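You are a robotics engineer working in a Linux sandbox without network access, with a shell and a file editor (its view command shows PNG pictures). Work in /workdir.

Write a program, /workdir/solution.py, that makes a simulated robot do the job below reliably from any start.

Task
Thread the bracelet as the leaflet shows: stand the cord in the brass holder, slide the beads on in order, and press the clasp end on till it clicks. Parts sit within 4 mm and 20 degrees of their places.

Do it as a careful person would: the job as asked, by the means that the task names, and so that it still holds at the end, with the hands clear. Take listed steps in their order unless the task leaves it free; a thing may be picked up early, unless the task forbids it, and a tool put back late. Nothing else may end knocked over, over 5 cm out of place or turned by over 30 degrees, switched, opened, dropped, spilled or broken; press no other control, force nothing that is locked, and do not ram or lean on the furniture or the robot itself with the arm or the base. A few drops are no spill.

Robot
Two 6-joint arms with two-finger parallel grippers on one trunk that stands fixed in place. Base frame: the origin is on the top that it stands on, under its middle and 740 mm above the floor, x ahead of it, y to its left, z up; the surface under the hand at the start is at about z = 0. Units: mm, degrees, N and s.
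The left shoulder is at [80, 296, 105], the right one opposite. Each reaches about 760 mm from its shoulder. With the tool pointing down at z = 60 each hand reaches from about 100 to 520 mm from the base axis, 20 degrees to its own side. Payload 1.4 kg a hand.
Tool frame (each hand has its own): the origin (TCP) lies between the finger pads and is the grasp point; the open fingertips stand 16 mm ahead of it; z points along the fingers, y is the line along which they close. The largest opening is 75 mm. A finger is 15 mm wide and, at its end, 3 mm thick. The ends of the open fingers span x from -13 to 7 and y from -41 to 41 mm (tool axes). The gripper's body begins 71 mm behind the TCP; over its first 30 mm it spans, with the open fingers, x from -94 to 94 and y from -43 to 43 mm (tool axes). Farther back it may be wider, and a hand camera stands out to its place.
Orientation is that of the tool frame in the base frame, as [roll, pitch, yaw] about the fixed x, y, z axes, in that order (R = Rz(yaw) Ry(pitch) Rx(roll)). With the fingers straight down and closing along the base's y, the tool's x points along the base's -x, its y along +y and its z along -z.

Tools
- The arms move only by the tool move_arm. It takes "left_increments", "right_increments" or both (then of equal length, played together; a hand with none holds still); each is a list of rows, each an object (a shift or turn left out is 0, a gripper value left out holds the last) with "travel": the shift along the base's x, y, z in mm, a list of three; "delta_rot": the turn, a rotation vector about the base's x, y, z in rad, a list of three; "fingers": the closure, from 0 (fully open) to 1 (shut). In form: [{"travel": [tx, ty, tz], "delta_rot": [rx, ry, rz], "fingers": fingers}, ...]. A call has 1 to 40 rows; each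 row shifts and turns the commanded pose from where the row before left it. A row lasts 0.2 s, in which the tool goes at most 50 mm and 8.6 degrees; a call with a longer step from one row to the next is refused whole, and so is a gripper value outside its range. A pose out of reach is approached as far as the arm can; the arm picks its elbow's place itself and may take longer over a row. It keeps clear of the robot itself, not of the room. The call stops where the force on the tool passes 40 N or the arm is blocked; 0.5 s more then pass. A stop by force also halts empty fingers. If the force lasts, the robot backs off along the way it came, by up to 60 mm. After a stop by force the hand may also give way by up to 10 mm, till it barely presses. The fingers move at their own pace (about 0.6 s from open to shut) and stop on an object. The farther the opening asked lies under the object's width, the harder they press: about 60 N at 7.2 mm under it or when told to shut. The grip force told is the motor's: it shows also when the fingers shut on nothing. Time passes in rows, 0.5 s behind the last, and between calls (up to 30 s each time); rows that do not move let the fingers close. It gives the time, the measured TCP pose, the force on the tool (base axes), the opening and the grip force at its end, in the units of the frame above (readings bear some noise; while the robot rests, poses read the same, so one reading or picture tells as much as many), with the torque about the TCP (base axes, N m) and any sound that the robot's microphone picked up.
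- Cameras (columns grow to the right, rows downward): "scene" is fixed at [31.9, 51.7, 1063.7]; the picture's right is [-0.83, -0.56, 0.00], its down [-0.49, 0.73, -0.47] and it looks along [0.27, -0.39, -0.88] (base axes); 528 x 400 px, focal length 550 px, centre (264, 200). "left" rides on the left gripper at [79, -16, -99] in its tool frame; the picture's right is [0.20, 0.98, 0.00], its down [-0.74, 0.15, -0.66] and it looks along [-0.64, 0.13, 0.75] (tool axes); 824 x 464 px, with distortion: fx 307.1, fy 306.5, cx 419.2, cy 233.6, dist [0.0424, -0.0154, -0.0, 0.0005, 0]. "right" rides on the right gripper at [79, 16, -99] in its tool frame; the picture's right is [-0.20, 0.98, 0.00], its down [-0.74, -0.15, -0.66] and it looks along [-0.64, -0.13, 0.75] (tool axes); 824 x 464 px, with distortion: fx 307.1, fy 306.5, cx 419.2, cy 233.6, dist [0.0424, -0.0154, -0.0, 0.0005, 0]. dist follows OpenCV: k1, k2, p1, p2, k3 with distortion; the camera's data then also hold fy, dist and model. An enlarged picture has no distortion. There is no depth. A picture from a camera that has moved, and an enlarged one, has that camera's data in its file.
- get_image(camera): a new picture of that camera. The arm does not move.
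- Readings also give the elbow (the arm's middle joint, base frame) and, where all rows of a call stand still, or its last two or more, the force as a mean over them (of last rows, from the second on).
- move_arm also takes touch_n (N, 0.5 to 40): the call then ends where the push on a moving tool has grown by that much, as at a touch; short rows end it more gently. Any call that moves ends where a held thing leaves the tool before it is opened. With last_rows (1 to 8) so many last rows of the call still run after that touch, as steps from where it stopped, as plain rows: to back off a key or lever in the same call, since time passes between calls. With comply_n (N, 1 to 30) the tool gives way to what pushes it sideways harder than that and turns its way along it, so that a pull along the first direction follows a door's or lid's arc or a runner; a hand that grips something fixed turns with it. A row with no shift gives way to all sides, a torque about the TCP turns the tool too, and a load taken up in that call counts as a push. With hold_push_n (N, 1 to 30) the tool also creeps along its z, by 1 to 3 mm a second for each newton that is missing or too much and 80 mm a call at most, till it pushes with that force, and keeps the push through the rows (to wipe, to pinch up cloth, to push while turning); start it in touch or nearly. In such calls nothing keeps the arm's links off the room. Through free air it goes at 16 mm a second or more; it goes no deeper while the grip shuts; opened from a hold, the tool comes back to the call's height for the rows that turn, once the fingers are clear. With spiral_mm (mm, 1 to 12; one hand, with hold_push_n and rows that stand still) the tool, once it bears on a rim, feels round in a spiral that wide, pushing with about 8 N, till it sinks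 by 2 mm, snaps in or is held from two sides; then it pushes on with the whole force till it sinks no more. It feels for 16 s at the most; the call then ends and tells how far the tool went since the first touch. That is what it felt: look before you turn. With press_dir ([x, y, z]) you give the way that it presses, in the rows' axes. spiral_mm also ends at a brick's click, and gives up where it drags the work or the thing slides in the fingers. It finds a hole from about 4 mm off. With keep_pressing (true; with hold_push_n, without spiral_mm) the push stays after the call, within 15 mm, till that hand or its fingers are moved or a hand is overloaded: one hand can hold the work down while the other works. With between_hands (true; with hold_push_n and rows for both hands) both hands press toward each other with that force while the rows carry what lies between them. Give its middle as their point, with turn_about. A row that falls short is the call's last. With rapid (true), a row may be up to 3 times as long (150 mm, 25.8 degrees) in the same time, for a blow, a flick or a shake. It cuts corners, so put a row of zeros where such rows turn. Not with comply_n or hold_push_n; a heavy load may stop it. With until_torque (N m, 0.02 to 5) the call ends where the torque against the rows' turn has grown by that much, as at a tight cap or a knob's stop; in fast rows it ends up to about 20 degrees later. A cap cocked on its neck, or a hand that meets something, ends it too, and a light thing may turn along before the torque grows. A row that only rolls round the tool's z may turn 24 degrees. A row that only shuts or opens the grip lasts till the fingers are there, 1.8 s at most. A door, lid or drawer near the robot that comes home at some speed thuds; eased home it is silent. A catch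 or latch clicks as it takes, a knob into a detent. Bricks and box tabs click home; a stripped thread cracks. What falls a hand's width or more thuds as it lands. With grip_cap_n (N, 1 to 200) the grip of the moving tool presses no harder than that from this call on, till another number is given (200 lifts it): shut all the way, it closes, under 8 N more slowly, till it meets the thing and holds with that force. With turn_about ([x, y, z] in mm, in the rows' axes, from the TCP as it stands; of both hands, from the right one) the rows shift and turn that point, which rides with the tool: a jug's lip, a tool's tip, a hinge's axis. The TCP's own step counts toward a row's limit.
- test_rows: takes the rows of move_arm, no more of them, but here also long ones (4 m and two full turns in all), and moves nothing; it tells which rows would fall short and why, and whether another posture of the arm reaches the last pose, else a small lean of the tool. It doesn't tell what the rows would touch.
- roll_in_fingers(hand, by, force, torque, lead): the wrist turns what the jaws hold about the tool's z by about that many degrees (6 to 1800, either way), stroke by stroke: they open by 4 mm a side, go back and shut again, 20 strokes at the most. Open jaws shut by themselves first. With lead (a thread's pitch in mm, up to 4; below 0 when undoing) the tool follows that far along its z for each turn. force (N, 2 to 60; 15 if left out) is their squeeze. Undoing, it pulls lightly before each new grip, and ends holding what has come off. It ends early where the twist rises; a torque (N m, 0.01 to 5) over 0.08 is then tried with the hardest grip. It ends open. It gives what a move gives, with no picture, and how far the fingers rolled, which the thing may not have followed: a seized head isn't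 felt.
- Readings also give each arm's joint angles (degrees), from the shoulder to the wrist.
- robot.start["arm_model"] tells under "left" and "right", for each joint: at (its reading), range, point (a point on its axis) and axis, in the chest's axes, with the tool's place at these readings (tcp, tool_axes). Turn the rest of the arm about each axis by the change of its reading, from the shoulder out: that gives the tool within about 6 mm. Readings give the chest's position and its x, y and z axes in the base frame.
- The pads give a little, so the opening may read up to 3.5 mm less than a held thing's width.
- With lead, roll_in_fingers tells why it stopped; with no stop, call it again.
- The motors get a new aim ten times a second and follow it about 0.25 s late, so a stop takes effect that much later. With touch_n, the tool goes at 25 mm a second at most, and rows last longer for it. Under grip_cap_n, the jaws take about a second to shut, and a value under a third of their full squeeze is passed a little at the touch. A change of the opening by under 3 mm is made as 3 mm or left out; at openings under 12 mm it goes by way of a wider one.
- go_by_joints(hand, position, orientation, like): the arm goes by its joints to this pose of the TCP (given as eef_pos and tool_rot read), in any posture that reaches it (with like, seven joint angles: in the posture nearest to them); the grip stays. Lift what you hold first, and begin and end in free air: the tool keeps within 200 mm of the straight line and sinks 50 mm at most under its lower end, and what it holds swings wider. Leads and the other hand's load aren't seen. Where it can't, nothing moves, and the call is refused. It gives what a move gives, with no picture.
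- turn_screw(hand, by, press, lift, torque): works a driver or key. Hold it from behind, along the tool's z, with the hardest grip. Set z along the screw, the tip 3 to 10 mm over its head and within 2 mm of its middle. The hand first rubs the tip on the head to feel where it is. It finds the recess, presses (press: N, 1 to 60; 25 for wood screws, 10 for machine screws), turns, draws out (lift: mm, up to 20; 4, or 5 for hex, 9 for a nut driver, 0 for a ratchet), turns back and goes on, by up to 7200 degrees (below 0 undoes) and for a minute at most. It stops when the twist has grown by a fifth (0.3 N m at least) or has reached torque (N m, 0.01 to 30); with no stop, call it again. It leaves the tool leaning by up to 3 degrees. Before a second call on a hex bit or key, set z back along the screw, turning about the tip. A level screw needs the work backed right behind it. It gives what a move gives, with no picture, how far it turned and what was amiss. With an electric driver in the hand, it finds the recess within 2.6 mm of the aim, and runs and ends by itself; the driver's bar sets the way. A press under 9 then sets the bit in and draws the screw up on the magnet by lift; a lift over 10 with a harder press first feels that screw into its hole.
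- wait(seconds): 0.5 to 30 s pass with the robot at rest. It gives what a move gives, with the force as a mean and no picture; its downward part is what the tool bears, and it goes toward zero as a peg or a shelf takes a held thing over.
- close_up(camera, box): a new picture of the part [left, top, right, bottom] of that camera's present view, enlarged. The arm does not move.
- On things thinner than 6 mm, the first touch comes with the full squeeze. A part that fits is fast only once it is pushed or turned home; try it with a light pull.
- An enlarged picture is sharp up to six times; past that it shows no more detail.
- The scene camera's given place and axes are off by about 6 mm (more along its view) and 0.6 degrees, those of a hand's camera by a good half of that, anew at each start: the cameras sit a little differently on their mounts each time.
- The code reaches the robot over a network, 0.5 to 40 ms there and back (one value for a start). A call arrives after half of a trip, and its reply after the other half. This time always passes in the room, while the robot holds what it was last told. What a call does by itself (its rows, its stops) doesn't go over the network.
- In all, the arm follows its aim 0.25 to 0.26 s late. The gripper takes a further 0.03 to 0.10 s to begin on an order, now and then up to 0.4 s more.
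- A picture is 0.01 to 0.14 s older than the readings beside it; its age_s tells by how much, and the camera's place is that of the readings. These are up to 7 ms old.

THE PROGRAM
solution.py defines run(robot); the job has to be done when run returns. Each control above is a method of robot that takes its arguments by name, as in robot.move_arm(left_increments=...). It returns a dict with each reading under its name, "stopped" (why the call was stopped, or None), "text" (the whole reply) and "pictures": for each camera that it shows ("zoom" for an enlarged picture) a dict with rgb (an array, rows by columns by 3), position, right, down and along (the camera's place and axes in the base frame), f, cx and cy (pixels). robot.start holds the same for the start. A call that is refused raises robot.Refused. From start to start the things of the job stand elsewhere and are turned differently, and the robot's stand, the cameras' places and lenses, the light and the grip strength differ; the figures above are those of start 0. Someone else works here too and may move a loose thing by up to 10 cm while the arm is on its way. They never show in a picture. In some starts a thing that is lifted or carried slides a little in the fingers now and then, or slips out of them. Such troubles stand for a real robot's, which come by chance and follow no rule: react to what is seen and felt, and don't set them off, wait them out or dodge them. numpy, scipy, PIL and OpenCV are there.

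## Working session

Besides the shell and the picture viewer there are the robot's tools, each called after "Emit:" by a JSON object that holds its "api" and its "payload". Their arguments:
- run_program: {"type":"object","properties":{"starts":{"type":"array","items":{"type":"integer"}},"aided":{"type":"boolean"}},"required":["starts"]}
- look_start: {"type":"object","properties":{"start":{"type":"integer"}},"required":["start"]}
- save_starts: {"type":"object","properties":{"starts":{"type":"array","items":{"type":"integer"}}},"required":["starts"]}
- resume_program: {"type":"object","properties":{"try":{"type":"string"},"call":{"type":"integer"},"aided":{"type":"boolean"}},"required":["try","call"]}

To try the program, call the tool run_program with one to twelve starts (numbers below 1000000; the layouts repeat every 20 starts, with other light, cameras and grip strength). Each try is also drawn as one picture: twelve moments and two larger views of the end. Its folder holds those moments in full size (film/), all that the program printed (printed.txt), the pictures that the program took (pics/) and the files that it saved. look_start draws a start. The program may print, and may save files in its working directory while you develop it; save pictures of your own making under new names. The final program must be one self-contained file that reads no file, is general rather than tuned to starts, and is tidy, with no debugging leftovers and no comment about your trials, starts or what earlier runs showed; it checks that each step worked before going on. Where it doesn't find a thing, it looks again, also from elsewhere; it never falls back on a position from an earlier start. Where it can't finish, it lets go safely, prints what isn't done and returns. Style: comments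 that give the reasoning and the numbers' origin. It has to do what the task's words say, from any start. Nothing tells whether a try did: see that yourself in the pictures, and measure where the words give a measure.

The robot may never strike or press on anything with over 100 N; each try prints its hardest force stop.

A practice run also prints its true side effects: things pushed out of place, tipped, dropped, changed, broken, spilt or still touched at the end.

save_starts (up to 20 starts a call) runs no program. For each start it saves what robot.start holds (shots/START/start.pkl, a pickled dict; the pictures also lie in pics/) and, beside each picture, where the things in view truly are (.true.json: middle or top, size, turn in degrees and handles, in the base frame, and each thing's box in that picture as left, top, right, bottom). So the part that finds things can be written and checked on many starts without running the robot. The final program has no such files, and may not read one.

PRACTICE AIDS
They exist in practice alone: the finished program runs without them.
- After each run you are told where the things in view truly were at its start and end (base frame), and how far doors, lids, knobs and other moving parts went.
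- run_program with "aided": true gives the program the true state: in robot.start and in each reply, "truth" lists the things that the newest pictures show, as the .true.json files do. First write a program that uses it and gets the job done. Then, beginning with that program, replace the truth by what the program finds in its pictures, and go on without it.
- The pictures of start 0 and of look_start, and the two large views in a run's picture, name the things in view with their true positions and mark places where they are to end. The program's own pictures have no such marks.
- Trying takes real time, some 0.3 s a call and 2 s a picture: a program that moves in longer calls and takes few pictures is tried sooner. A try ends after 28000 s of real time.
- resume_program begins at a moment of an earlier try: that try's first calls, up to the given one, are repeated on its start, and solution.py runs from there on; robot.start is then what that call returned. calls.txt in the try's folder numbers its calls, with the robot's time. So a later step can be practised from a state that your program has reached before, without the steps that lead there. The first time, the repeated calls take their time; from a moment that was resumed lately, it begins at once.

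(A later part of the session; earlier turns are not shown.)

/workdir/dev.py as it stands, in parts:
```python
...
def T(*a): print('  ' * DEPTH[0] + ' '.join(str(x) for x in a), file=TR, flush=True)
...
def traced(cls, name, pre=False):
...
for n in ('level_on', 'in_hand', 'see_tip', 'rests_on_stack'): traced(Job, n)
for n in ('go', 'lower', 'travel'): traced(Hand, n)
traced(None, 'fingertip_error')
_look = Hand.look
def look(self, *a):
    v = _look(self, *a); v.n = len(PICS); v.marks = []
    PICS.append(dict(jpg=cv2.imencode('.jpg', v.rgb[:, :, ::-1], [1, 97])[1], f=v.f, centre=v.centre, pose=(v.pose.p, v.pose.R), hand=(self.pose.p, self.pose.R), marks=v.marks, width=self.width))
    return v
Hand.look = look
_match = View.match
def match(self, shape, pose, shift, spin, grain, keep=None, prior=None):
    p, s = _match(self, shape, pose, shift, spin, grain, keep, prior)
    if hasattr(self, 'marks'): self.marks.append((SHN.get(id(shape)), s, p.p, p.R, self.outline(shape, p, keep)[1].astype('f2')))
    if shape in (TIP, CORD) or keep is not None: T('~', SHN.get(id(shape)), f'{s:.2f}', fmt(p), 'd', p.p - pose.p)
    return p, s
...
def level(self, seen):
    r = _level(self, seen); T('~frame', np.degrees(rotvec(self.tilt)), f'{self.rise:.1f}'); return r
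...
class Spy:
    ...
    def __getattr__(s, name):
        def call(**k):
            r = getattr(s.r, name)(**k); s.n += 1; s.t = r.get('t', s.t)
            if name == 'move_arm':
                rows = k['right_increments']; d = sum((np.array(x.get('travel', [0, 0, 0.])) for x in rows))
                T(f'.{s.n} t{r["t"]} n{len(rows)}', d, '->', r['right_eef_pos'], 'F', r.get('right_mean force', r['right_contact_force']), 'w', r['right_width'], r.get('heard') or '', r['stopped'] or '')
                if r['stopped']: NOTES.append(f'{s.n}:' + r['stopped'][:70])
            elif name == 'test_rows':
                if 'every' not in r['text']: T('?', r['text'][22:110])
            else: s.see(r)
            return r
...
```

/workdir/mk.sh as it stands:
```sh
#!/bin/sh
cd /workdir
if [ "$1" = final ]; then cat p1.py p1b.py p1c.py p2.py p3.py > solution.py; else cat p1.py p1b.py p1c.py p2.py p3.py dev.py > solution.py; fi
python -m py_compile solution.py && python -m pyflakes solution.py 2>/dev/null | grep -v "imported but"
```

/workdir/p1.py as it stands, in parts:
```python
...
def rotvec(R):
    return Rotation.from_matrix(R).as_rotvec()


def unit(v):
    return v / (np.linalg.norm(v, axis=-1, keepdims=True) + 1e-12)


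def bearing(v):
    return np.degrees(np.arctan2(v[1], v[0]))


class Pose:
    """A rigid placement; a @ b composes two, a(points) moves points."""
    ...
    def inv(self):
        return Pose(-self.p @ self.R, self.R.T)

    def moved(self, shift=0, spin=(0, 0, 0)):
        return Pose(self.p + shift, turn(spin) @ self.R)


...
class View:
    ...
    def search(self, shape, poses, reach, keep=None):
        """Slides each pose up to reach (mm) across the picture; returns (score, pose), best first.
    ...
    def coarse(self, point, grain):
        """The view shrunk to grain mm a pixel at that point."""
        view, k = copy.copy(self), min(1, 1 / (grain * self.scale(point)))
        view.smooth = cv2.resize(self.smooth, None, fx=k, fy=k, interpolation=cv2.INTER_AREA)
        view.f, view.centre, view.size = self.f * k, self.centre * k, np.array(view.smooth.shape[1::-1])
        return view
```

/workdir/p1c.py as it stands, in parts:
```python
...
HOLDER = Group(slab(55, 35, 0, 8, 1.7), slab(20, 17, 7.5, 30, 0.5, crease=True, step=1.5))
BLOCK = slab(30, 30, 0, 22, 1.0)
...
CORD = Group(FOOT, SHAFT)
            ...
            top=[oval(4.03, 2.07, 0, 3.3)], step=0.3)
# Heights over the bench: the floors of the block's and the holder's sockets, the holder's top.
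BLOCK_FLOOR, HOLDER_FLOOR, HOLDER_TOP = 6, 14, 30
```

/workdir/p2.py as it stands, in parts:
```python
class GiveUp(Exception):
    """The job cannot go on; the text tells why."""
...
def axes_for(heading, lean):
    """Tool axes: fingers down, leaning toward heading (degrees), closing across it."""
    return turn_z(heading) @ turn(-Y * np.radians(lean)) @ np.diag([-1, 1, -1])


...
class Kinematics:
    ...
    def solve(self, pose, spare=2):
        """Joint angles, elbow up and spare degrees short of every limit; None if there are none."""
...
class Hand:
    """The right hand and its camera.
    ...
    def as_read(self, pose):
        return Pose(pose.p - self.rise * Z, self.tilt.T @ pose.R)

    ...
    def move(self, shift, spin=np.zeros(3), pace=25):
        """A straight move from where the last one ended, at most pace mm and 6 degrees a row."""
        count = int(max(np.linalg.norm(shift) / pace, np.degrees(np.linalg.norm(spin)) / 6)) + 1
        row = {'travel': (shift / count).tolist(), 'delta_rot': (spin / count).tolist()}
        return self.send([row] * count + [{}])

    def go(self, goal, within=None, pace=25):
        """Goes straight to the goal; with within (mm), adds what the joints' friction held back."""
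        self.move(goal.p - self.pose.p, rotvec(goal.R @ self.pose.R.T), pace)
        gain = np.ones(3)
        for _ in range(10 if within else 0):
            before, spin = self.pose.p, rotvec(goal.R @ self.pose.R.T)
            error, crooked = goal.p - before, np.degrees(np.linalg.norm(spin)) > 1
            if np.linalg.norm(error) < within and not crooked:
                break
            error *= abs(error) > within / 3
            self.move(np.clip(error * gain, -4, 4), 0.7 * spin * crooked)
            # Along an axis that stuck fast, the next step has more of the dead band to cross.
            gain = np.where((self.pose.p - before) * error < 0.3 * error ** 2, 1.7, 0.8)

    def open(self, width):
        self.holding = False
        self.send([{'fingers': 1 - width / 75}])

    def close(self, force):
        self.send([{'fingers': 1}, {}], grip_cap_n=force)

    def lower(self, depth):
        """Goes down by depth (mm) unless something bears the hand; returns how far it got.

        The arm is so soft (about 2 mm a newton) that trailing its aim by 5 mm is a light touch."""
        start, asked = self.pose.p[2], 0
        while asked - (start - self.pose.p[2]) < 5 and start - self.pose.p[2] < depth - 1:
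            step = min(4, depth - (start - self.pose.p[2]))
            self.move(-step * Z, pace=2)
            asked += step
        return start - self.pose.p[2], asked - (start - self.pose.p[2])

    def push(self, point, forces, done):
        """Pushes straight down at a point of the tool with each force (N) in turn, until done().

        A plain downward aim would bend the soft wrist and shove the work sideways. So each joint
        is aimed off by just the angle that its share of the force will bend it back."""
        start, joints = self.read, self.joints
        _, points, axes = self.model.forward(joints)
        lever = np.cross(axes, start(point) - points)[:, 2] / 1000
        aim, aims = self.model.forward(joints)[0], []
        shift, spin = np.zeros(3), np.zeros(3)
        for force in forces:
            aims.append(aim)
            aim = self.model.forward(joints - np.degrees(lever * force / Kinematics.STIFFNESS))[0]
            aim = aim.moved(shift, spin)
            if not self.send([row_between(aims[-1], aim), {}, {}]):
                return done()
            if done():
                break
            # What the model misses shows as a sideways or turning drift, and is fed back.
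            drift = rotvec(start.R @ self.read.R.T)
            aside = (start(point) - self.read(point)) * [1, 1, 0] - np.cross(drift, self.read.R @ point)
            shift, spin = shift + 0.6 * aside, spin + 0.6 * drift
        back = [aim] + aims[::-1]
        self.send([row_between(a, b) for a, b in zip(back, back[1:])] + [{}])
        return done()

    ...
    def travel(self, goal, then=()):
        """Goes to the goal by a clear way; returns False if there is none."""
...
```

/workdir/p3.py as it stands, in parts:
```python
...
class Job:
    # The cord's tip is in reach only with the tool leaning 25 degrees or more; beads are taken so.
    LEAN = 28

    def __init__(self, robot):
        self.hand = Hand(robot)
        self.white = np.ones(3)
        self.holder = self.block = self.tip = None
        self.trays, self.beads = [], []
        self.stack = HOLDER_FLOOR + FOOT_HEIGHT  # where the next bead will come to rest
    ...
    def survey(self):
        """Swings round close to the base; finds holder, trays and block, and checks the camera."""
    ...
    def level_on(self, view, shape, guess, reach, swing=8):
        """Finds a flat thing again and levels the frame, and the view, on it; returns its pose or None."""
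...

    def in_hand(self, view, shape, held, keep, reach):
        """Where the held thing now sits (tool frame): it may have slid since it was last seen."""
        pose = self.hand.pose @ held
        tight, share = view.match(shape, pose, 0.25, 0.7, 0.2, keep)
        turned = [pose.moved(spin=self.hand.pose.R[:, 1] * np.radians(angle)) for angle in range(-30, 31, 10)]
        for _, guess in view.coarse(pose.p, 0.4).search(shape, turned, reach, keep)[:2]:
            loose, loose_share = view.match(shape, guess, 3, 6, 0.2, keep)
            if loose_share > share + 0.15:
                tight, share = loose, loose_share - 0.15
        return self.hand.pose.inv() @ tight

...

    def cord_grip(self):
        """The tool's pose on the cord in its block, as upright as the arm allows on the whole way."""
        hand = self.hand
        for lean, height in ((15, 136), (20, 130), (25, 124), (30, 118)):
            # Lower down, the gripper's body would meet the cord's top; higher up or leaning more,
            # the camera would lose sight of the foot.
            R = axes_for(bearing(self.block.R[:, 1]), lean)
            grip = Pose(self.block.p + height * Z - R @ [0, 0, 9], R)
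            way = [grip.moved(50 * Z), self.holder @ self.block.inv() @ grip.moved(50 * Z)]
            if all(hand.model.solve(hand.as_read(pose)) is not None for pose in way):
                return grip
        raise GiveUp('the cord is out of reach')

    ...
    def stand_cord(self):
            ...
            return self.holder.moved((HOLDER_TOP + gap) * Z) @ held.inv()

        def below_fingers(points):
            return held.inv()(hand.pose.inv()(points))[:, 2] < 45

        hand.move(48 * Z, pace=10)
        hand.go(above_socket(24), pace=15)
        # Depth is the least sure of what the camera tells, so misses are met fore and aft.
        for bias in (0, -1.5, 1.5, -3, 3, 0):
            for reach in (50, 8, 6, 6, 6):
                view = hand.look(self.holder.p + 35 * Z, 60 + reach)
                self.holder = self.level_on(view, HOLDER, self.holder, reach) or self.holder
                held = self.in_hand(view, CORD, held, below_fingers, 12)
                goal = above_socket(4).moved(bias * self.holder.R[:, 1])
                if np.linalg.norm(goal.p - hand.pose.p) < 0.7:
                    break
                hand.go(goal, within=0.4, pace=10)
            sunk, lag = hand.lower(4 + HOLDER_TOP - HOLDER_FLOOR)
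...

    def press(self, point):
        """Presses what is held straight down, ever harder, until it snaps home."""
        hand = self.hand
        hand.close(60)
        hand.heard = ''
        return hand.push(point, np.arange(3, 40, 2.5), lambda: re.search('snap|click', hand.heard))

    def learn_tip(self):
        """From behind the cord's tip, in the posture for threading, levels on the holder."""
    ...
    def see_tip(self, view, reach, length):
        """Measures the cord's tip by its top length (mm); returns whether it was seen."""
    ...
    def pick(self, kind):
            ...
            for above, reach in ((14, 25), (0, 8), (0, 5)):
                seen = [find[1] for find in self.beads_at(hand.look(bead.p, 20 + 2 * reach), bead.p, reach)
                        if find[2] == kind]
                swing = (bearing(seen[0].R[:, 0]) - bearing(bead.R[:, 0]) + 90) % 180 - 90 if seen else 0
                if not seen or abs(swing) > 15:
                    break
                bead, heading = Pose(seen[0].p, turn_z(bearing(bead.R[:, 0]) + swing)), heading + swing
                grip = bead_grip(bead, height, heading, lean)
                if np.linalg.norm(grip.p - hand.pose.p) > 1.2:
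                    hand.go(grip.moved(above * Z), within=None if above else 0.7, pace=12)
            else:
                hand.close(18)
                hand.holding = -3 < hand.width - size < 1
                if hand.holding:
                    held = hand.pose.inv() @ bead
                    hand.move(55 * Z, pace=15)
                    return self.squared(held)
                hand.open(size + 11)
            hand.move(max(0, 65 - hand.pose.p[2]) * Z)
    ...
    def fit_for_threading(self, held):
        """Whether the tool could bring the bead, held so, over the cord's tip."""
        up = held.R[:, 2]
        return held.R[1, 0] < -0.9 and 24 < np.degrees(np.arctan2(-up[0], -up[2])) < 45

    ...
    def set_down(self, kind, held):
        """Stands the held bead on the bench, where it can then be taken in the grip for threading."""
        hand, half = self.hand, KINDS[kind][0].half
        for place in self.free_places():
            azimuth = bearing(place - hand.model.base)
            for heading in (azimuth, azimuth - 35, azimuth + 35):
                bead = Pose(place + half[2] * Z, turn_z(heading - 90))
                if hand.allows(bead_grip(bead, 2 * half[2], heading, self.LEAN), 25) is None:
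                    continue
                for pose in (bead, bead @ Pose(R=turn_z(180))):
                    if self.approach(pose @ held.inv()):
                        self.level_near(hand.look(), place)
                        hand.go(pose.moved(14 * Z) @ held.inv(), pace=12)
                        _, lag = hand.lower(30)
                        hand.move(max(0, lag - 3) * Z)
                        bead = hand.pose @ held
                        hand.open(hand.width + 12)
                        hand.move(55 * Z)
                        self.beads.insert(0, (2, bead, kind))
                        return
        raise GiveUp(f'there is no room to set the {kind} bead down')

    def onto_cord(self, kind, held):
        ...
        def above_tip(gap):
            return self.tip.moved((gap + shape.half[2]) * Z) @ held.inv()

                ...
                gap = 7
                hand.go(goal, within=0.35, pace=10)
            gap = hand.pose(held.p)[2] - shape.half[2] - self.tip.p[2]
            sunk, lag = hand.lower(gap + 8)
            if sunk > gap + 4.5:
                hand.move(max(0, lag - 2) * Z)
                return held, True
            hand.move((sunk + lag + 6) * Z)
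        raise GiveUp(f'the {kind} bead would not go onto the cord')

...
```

View /workdir/my/a.png

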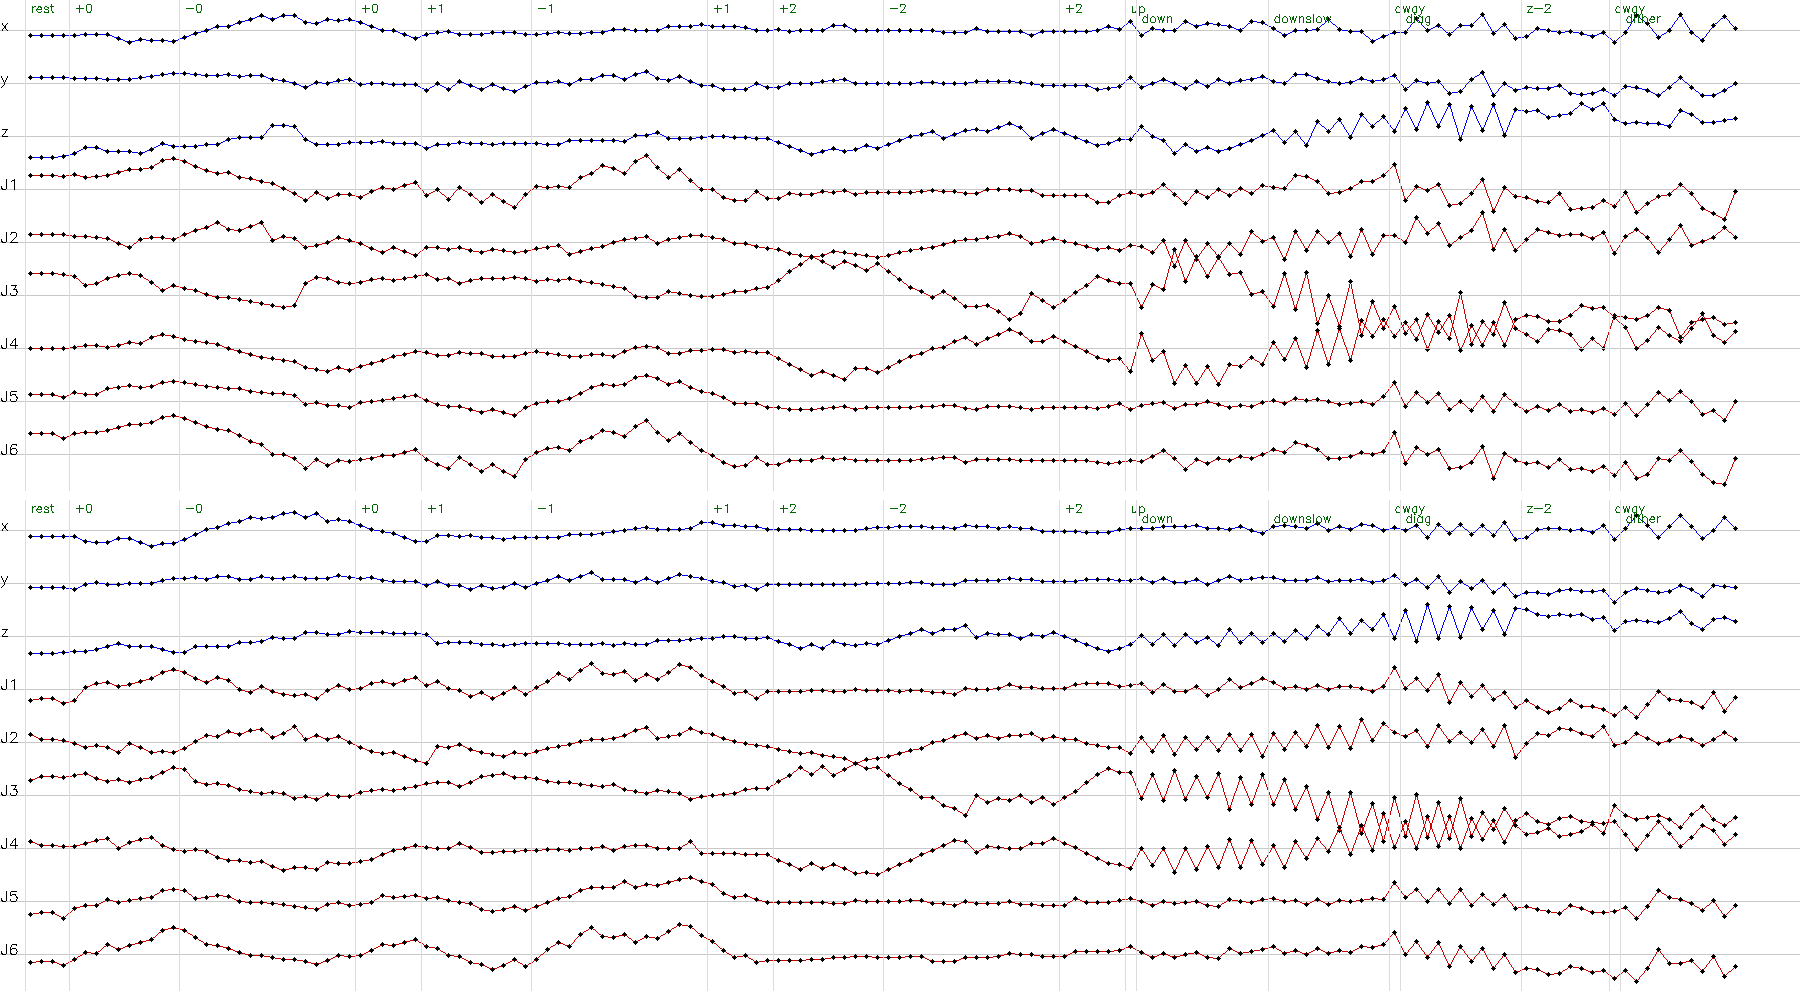

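```bash
cd /workdir
cat > ed.py <<'E'
import re
def sub(f,a,b,new):
    """replace text from marker a up to (not including) marker b"""
    s=open(f).read(); i=s.index(a); j=s.index(b,i+1) if b else len(s); open(f,'w').write(s[:i]+new+s[j:])
def rep(f,a,b):
    s=open(f).read(); assert s.count(a)==1,(s.count(a),a); open(f,'w').write(s.replace(a,b))
E
python - <<'E'
from ed import *
sub('p2.py','    def go(self','    def open(','''    def go(self, goal, pace=25):
        """Goes straight to the goal; friction may leave it 2 or 3 mm short."""
        self.move(goal.p - self.pose.p, rotvec(goal.R @ self.pose.R.T), pace)

    def creep(self, point, goal, within):
        """Brings a point of the tool down to the goal, and to within so many mm of it sideways.

        The joints stick for 1 to 3 mm and then jump, unless they are kept moving one way. So the
        hand sinks all along, the more slowly the farther it is off, and steers in small steps."""
        for _ in range(30):
            error = goal - self.pose(point)
            off, left = np.hypot(*error[:2]), -error[2]
            if left < 0.6 and off < within:
                return
            sink = np.clip(left / 3, 1, 5) if off < within + left / 6 else 0.3
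            steer = error[:2] * min(0.8, (0.7 + off / 3) / (off + 1e-9))
            self.move(np.r_[steer, -sink * (left > 0.6)])

''')
sub('p2.py','    def lower(','    def push(','''    def lower(self, depth):
        """Goes down by depth (mm) unless something bears the hand; returns how far it got.

        The arm is soft, about 1 mm a newton: trailing its aim by 7 mm is a light touch, and more
        than friction can account for. That push is taken back."""
        start, sunk, lag = self.pose.p[2], 0, 0
        while lag < 7 and sunk < depth - 1:
            step = np.clip(depth - sunk, 2, 3)
            self.move(-step * Z)
            lag, sunk = lag + step - (start - self.pose.p[2] - sunk), start - self.pose.p[2]
        if lag > 3:
            self.move((lag - 2) * Z)
        return sunk

''')
sub('p3.py','    def in_hand(','    # The cord','''    def in_hand(self, view, shape, held, keep, reach, swing):
        """Where the held thing sits (tool frame); it may have slid by reach (mm) and swing (degrees).

        One picture tells depth only to about 0.8 mm, so that is left as it was unless the thing has slid."""
        pose, pivot = self.hand.pose @ held, self.hand.pose.R[:, 1]
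        best, share = view.match(shape, pose, 0.25, 0.7, 0.2, keep)
        to_beat = share + 0.12 if np.linalg.norm(best.p - pose.p) < 0.9 else share - 0.1
        turned = [pose.moved(spin=pivot * np.radians(angle)) for angle in range(-swing, swing + 1, 10)]
        for _, guess in view.coarse(pose.p, 0.4).search(shape, turned, reach, keep)[:2]:
            loose, share = view.match(shape, guess, 3, 1 + swing / 6, 0.2, keep)
            if share > to_beat:
                best, to_beat = loose, share
        return self.hand.pose.inv() @ best

''')
sub('p3.py','    def cord_grip(','    def press(','''    def cord_lean(self):
        """As upright as the wrist allows on the whole way, for the camera to keep the foot in view."""
        for lean in (15, 20, 25, 30):
            way = [self.cord_grip(place, lean).moved(42 * Z) for place in (self.block, self.holder)]
            if all(self.hand.model.solve(self.hand.as_read(pose), 1) is not None for pose in way):
                return lean
        raise GiveUp('the cord is out of reach')

    @staticmethod
    def cord_grip(place, lean):
        """The lowest grip that keeps the gripper's body 12 mm or more over the cord's top."""
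        R = axes_for(bearing(place.R[:, 1]), lean)
        return Pose(place.p + (146 - 0.8 * lean) * Z - R @ CORD_GRIP, R)

    @staticmethod
    def hanging(foot):
        """The pose, in the tool's frame, of a cord that runs from that foot up through the pads."""
        up = unit(CORD_GRIP - foot)
        across = unit(np.cross(up, -Y))
        return Pose(foot, np.array([np.cross(across, up), across, up]).T)

    def take_cord(self):
        """Grips the cord by its narrow sides; returns the pose of its foot in the tool's frame."""
        hand = self.hand
        for _ in range(5):
            lean = self.cord_lean()
            hand.open(45)
            if not hand.travel(self.cord_grip(self.block, lean).moved(10 * Z - 75 * self.block.R[:, 1])):
                raise GiveUp('there is no clear way to the cord')
            for back, reach in ((30, 60), (0, 20), (0, 8)):
                block = self.level_on(hand.look(self.block.p + 15 * Z, 70 + 2 * reach), BLOCK, self.block, reach, 16)
                if block is None:
                    break
                self.block, hand.cord = block, block.p
                grip = self.cord_grip(block, lean)
                if reach > 8:
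                    hand.go(grip.moved(5 * Z - back * block.R[:, 1]))
            else:
                hand.creep(CORD_GRIP, grip(CORD_GRIP), 1)
                hand.close(30)
                block = self.level_on(hand.look(block.p + 15 * Z, 80), BLOCK, block, 6) or block
                if 8 < hand.width < 11:
                    hand.holding, hand.cord = True, None
                    return self.hanging(hand.pose.inv()(block.p + BLOCK_FLOOR * Z))
                hand.open(45)
            hand.move(-60 * self.block.R[:, 1])
            self.survey()
        raise GiveUp('the cord could not be gripped')

    def stand_cord(self):
        hand = self.hand
        held = self.take_cord()

        def above_socket(gap):
            return self.holder.moved((HOLDER_TOP + gap) * Z)

        def near_foot(points):
            return held.inv()(hand.pose.inv()(points))[:, 2] < 45

        hand.move(40 * Z, pace=10)
        # From 40 mm short of the socket the whole holder is in view.
        hand.go(above_socket(16).moved(-40 * self.holder.R[:, 1]) @ held.inv(), pace=15)
        holder = self.level_on(hand.look(self.holder.p + 25 * Z, 140), HOLDER, self.holder, 50)
        if holder is None:
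            raise GiveUp('the holder is not where it was seen')
        self.holder = holder
        # Depth is the least sure of what the camera tells, so misses are met fore and aft.
        for bias in (0, 0, -0.8, 0.8, -1.6, 1.6, 0, -2.4, 2.4):
            hand.go(above_socket(15) @ held.inv(), pace=10)
            for gap in (7, 0.5):
                view = hand.look(self.holder.p + 35 * Z, 65)
                self.holder = hand.level(view.match(HOLDER, self.holder, 2.5, 0.4, 0.6)[0])
                view.pose = hand.pose @ hand.mount
                held = self.hanging(self.in_hand(view, CORD, held, near_foot, 15, 0).p)
                hand.creep(held.p, above_socket(gap).p + bias * self.holder.R[:, 1], 0.4 + gap / 20)
            hand.lower(hand.pose(held.p)[2] - HOLDER_FLOOR - 1)
            if hand.pose(held.p)[2] < HOLDER_FLOOR + 6:
                break
            hand.move(8 * Z)
        else:
            raise GiveUp('the cord would not go into the holder')
        self.press(CORD_GRIP)
        hand.open(40)
        hand.bench, hand.cord = self.holder, self.holder.p
        hand.move(-80 * self.holder.R[:, 1])
        self.learn_tip()

''')
rep('p1c.py',"# Heights over","CORD_GRIP = np.array([0, 0, 9])  # where the shaft crosses the pads (tool axes)\n# Heights over")
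rep('p3.py','''                if np.linalg.norm(grip.p - hand.pose.p) > 1.2:
                    hand.go(grip.moved(above * Z), within=None if above else 0.7, pace=12)
''','''                if above:
                    hand.go(grip.moved(above * Z), pace=12)
                else:
                    hand.creep(grip.inv()(bead.p), bead.p, 1)
''')
rep('p3.py','''                        _, lag = hand.lower(30)
                        hand.move(max(0, lag - 3) * Z)
''','''                        hand.lower(30)
''')
sub('p3.py',"        for bias in (0, -1.5, 1.5, -3, 3, 0):\n            gap = 16","        raise GiveUp(f'the {kind} bead would not",'''        for bias in (0, -1.3, 1.3, 0, -2.6, 2.6):
            hand.go(above_tip(15))
            for gap, next_gap in ((15, 7), (7, 0.5)):
                view = hand.look(self.tip.p + (gap / 2 + shape.half[2] - 7) * Z, gap + 2 * shape.half[2] + 20)
                held = self.in_hand(view, shape, held, past_finger, 6, 30)
                if not self.fit_for_threading(held):
                    return held, False
                if not self.see_tip(view, 10, 14):
                    raise GiveUp('the tip of the cord is not where it was')
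                mouth = held(-shape.half[2] * Z)
                hand.creep(mouth, self.tip.p + next_gap * Z + bias * ahead, 0.5 + next_gap / 20)
            hand.lower(hand.pose(mouth)[2] - self.tip.p[2] + 8)
            if hand.pose(mouth)[2] < self.tip.p[2] - 4:
                return held, True
            hand.move(8 * Z)
''')
rep('dev.py',"('go', 'lower', 'travel')","('go', 'lower', 'travel')")
rep('dev.py',"traced(None, 'fingertip_error')",'''traced(None, 'fingertip_error')
_creep = Hand.creep; QUIET = [False]
def creep(self, point, goal, within):
    e0 = goal - self.pose(point); n = self.robot.n; QUIET[0] = True
    try: _creep(self, point, goal, within)
    finally: QUIET[0] = False
    T('creep', e0, '->', goal - self.pose(point), 'in', self.robot.n - n)
Hand.creep = creep''')
rep('dev.py',"                T(f'.{s.n}","                if not QUIET[0] or r['stopped'] or r.get('heard'): T(f'.{s.n}")
E
./mk.sh; cat > tr.sh <<'E'
#!/bin/sh
# tr.sh RUN 'grep -v pattern'
sed 's/^ *//; s/  */ /g; s/\[ /[/g; s/ \]/]/g' runs/$1/trace.txt | grep -Ev "${2:-^$}" | cut -c1-${3:-150}
E
chmod +x tr.sh
```

```text
(no output)
```

Emit:
{"api": "run_program", "payload": {"starts": [3], "aided": true}}

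```text
start 3: the program ran to its end; ended at 654 s after 650 calls; force stops 0; side effects: none; picture: runs/015_start3/film.png
truly, at the start (base frame, mm): silver ribbed spacer middle [271.0, -5.0, 9.0], turned -90.0 degrees; teal ceramic bead middle [266.0, -435.0, 11.0], turned -120.0 degrees; gold barrel bead middle [226.0, 2.0, 10.0], turned -119.0 degrees; red ceramic bead middle [310.0, -450.0, 11.0], turned -91.0 degrees; crystal barrel middle [212.0, -85.0, 14.0], turned -86.0 degrees; red ceramic bead middle [295.0, -352.0, 11.0], turned -112.0 degrees; gold barrel bead middle [257.0, -92.0, 10.0], turned -98.0 degrees; teal ceramic bead middle [324.0, -408.0, 11.0], turned -128.0 degrees; silver ribbed spacer middle [219.0, -41.0, 9.0], turned -82.0 degrees; brown bracelet cord middle [378.0, -75.0, 104.0], turned -85.0 degrees; silver clasp end middle [338.0, -367.0, 12.0], turned -109.0 degrees; oak spacer tube middle [425.0, 175.0, 60.0], turned -90.0 degrees; spring comb middle [367.0, 175.0, 60.0], turned -90.0 degrees; plain loom side middle [432.0, 380.0, 6.0], turned -90.0 degrees; bolted loom side middle [317.0, 380.0, 61.0], turned -90.0 degrees; oak parts rack middle [367.0, 175.0, 18.0], turned -90.0 degrees
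truly, at the end (base frame, mm): silver ribbed spacer middle [334.0, -200.0, 5.0], turned -103.0 degrees; teal ceramic bead middle [376.0, -200.0, 48.0], turned -92.0 degrees; gold barrel bead middle [378.0, -200.0, 117.0], turned -85.0 degrees; red ceramic bead middle [377.0, -201.0, 105.0], turned -92.0 degrees; crystal barrel middle [376.0, -199.0, 89.0], turned -90.0 degrees; red ceramic bead middle [376.0, -199.0, 72.0], turned -91.0 degrees; gold barrel bead middle [377.0, -200.0, 60.0], turned -90.0 degrees; teal ceramic bead middle [376.0, -200.0, 129.0], turned -87.0 degrees; silver ribbed spacer middle [377.0, -200.0, 38.0], turned -90.0 degrees; brown bracelet cord middle [377.0, -200.0, 112.0], turned -90.0 degrees; silver clasp end middle [338.0, -367.0, 12.0], turned -109.0 degrees; oak spacer tube middle [425.0, 175.0, 60.0], turned -90.0 degrees; spring comb middle [367.0, 175.0, 60.0], turned -90.0 degrees; plain loom side middle [432.0, 380.0, 6.0], turned -90.0 degrees; bolted loom side middle [317.0, 380.0, 61.0], turned -90.0 degrees; oak parts rack middle [367.0, 175.0, 18.0], turned -90.0 degrees
  try: r = f(*a, **k)
             ~^^^^^^^^^
  File "solution.py", line 792, in find
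    for place in itertools.chain([None], places()):
                 ~~~~~~~~~~~~~~~^^^^^^^^^^^^^^^^^^
  File "solution.py", line 788, in places
    self.survey()
    ~~~~~~~~~~~^^
  File "solution.py", line 1150, in g
    try: r = f(*a, **k)
             ~^^^^^^^^^
  File "solution.py", line 697, in survey
    error = fingertip_error(tips, poses)
  File "solution.py", line 1150, in g
    try: r = f(*a, **k)
             ~^^^^^^^^^
  File "solution.py", line 649, in fingertip_error
    eye, rays = (hand_poses[0].inv() @ views[0].pose).p, []
                 ~~~~~~~~~~^^^
IndexError: list index out of range

calls 650 pics 97 t 654 cpu 42 ['607:stopped in row 2 (right hand): the arm was blocked (hand on something ']
```

```bash
cd /workdir && ls && cat mk.sh tr.sh && wc -l p*.py dev.py
```

```text
__pycache__
dev.py
ed.py
exp.py
kin.py
kin0.py
lay.py
ld.py
lib0.py
lib1.py
mk.sh
mont.py
my
p1.py
p1b.py
p1c.py
p2.py
p3.py
pics
runs
scan.py
shots
show.py
shp.py
solution.py
start0
t1.py
t10.py
t11.py
t12.py
t13.py
t14.py
t15.py
t16.py
t17.py
t2.py
t3.py
t4.py
t5.py
t6.py
t7.py
t8.py
t9.py
tr.sh
vis0.py
#!/bin/sh
cd /workdir
if [ "$1" = final ]; then cat p1.py p1b.py p1c.py p2.py p3.py > solution.py; else cat p1.py p1b.py p1c.py p2.py p3.py dev.py > solution.py; fi
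python -m py_compile solution.py && python -m pyflakes solution.py 2>/dev/null | grep -v "imported but"
#!/bin/sh
# tr.sh RUN 'grep -v pattern'
sed 's/^ *//; s/  */ /g; s/\[ /[/g; s/ \]/]/g' runs/$1/trace.txt | grep -Ev "${2:-^$}" | cut -c1-${3:-150}
  242 p1.py
   29 p1b.py
   51 p1c.py
  283 p2.py
  522 p3.py
   81 dev.py
 1208 total
```

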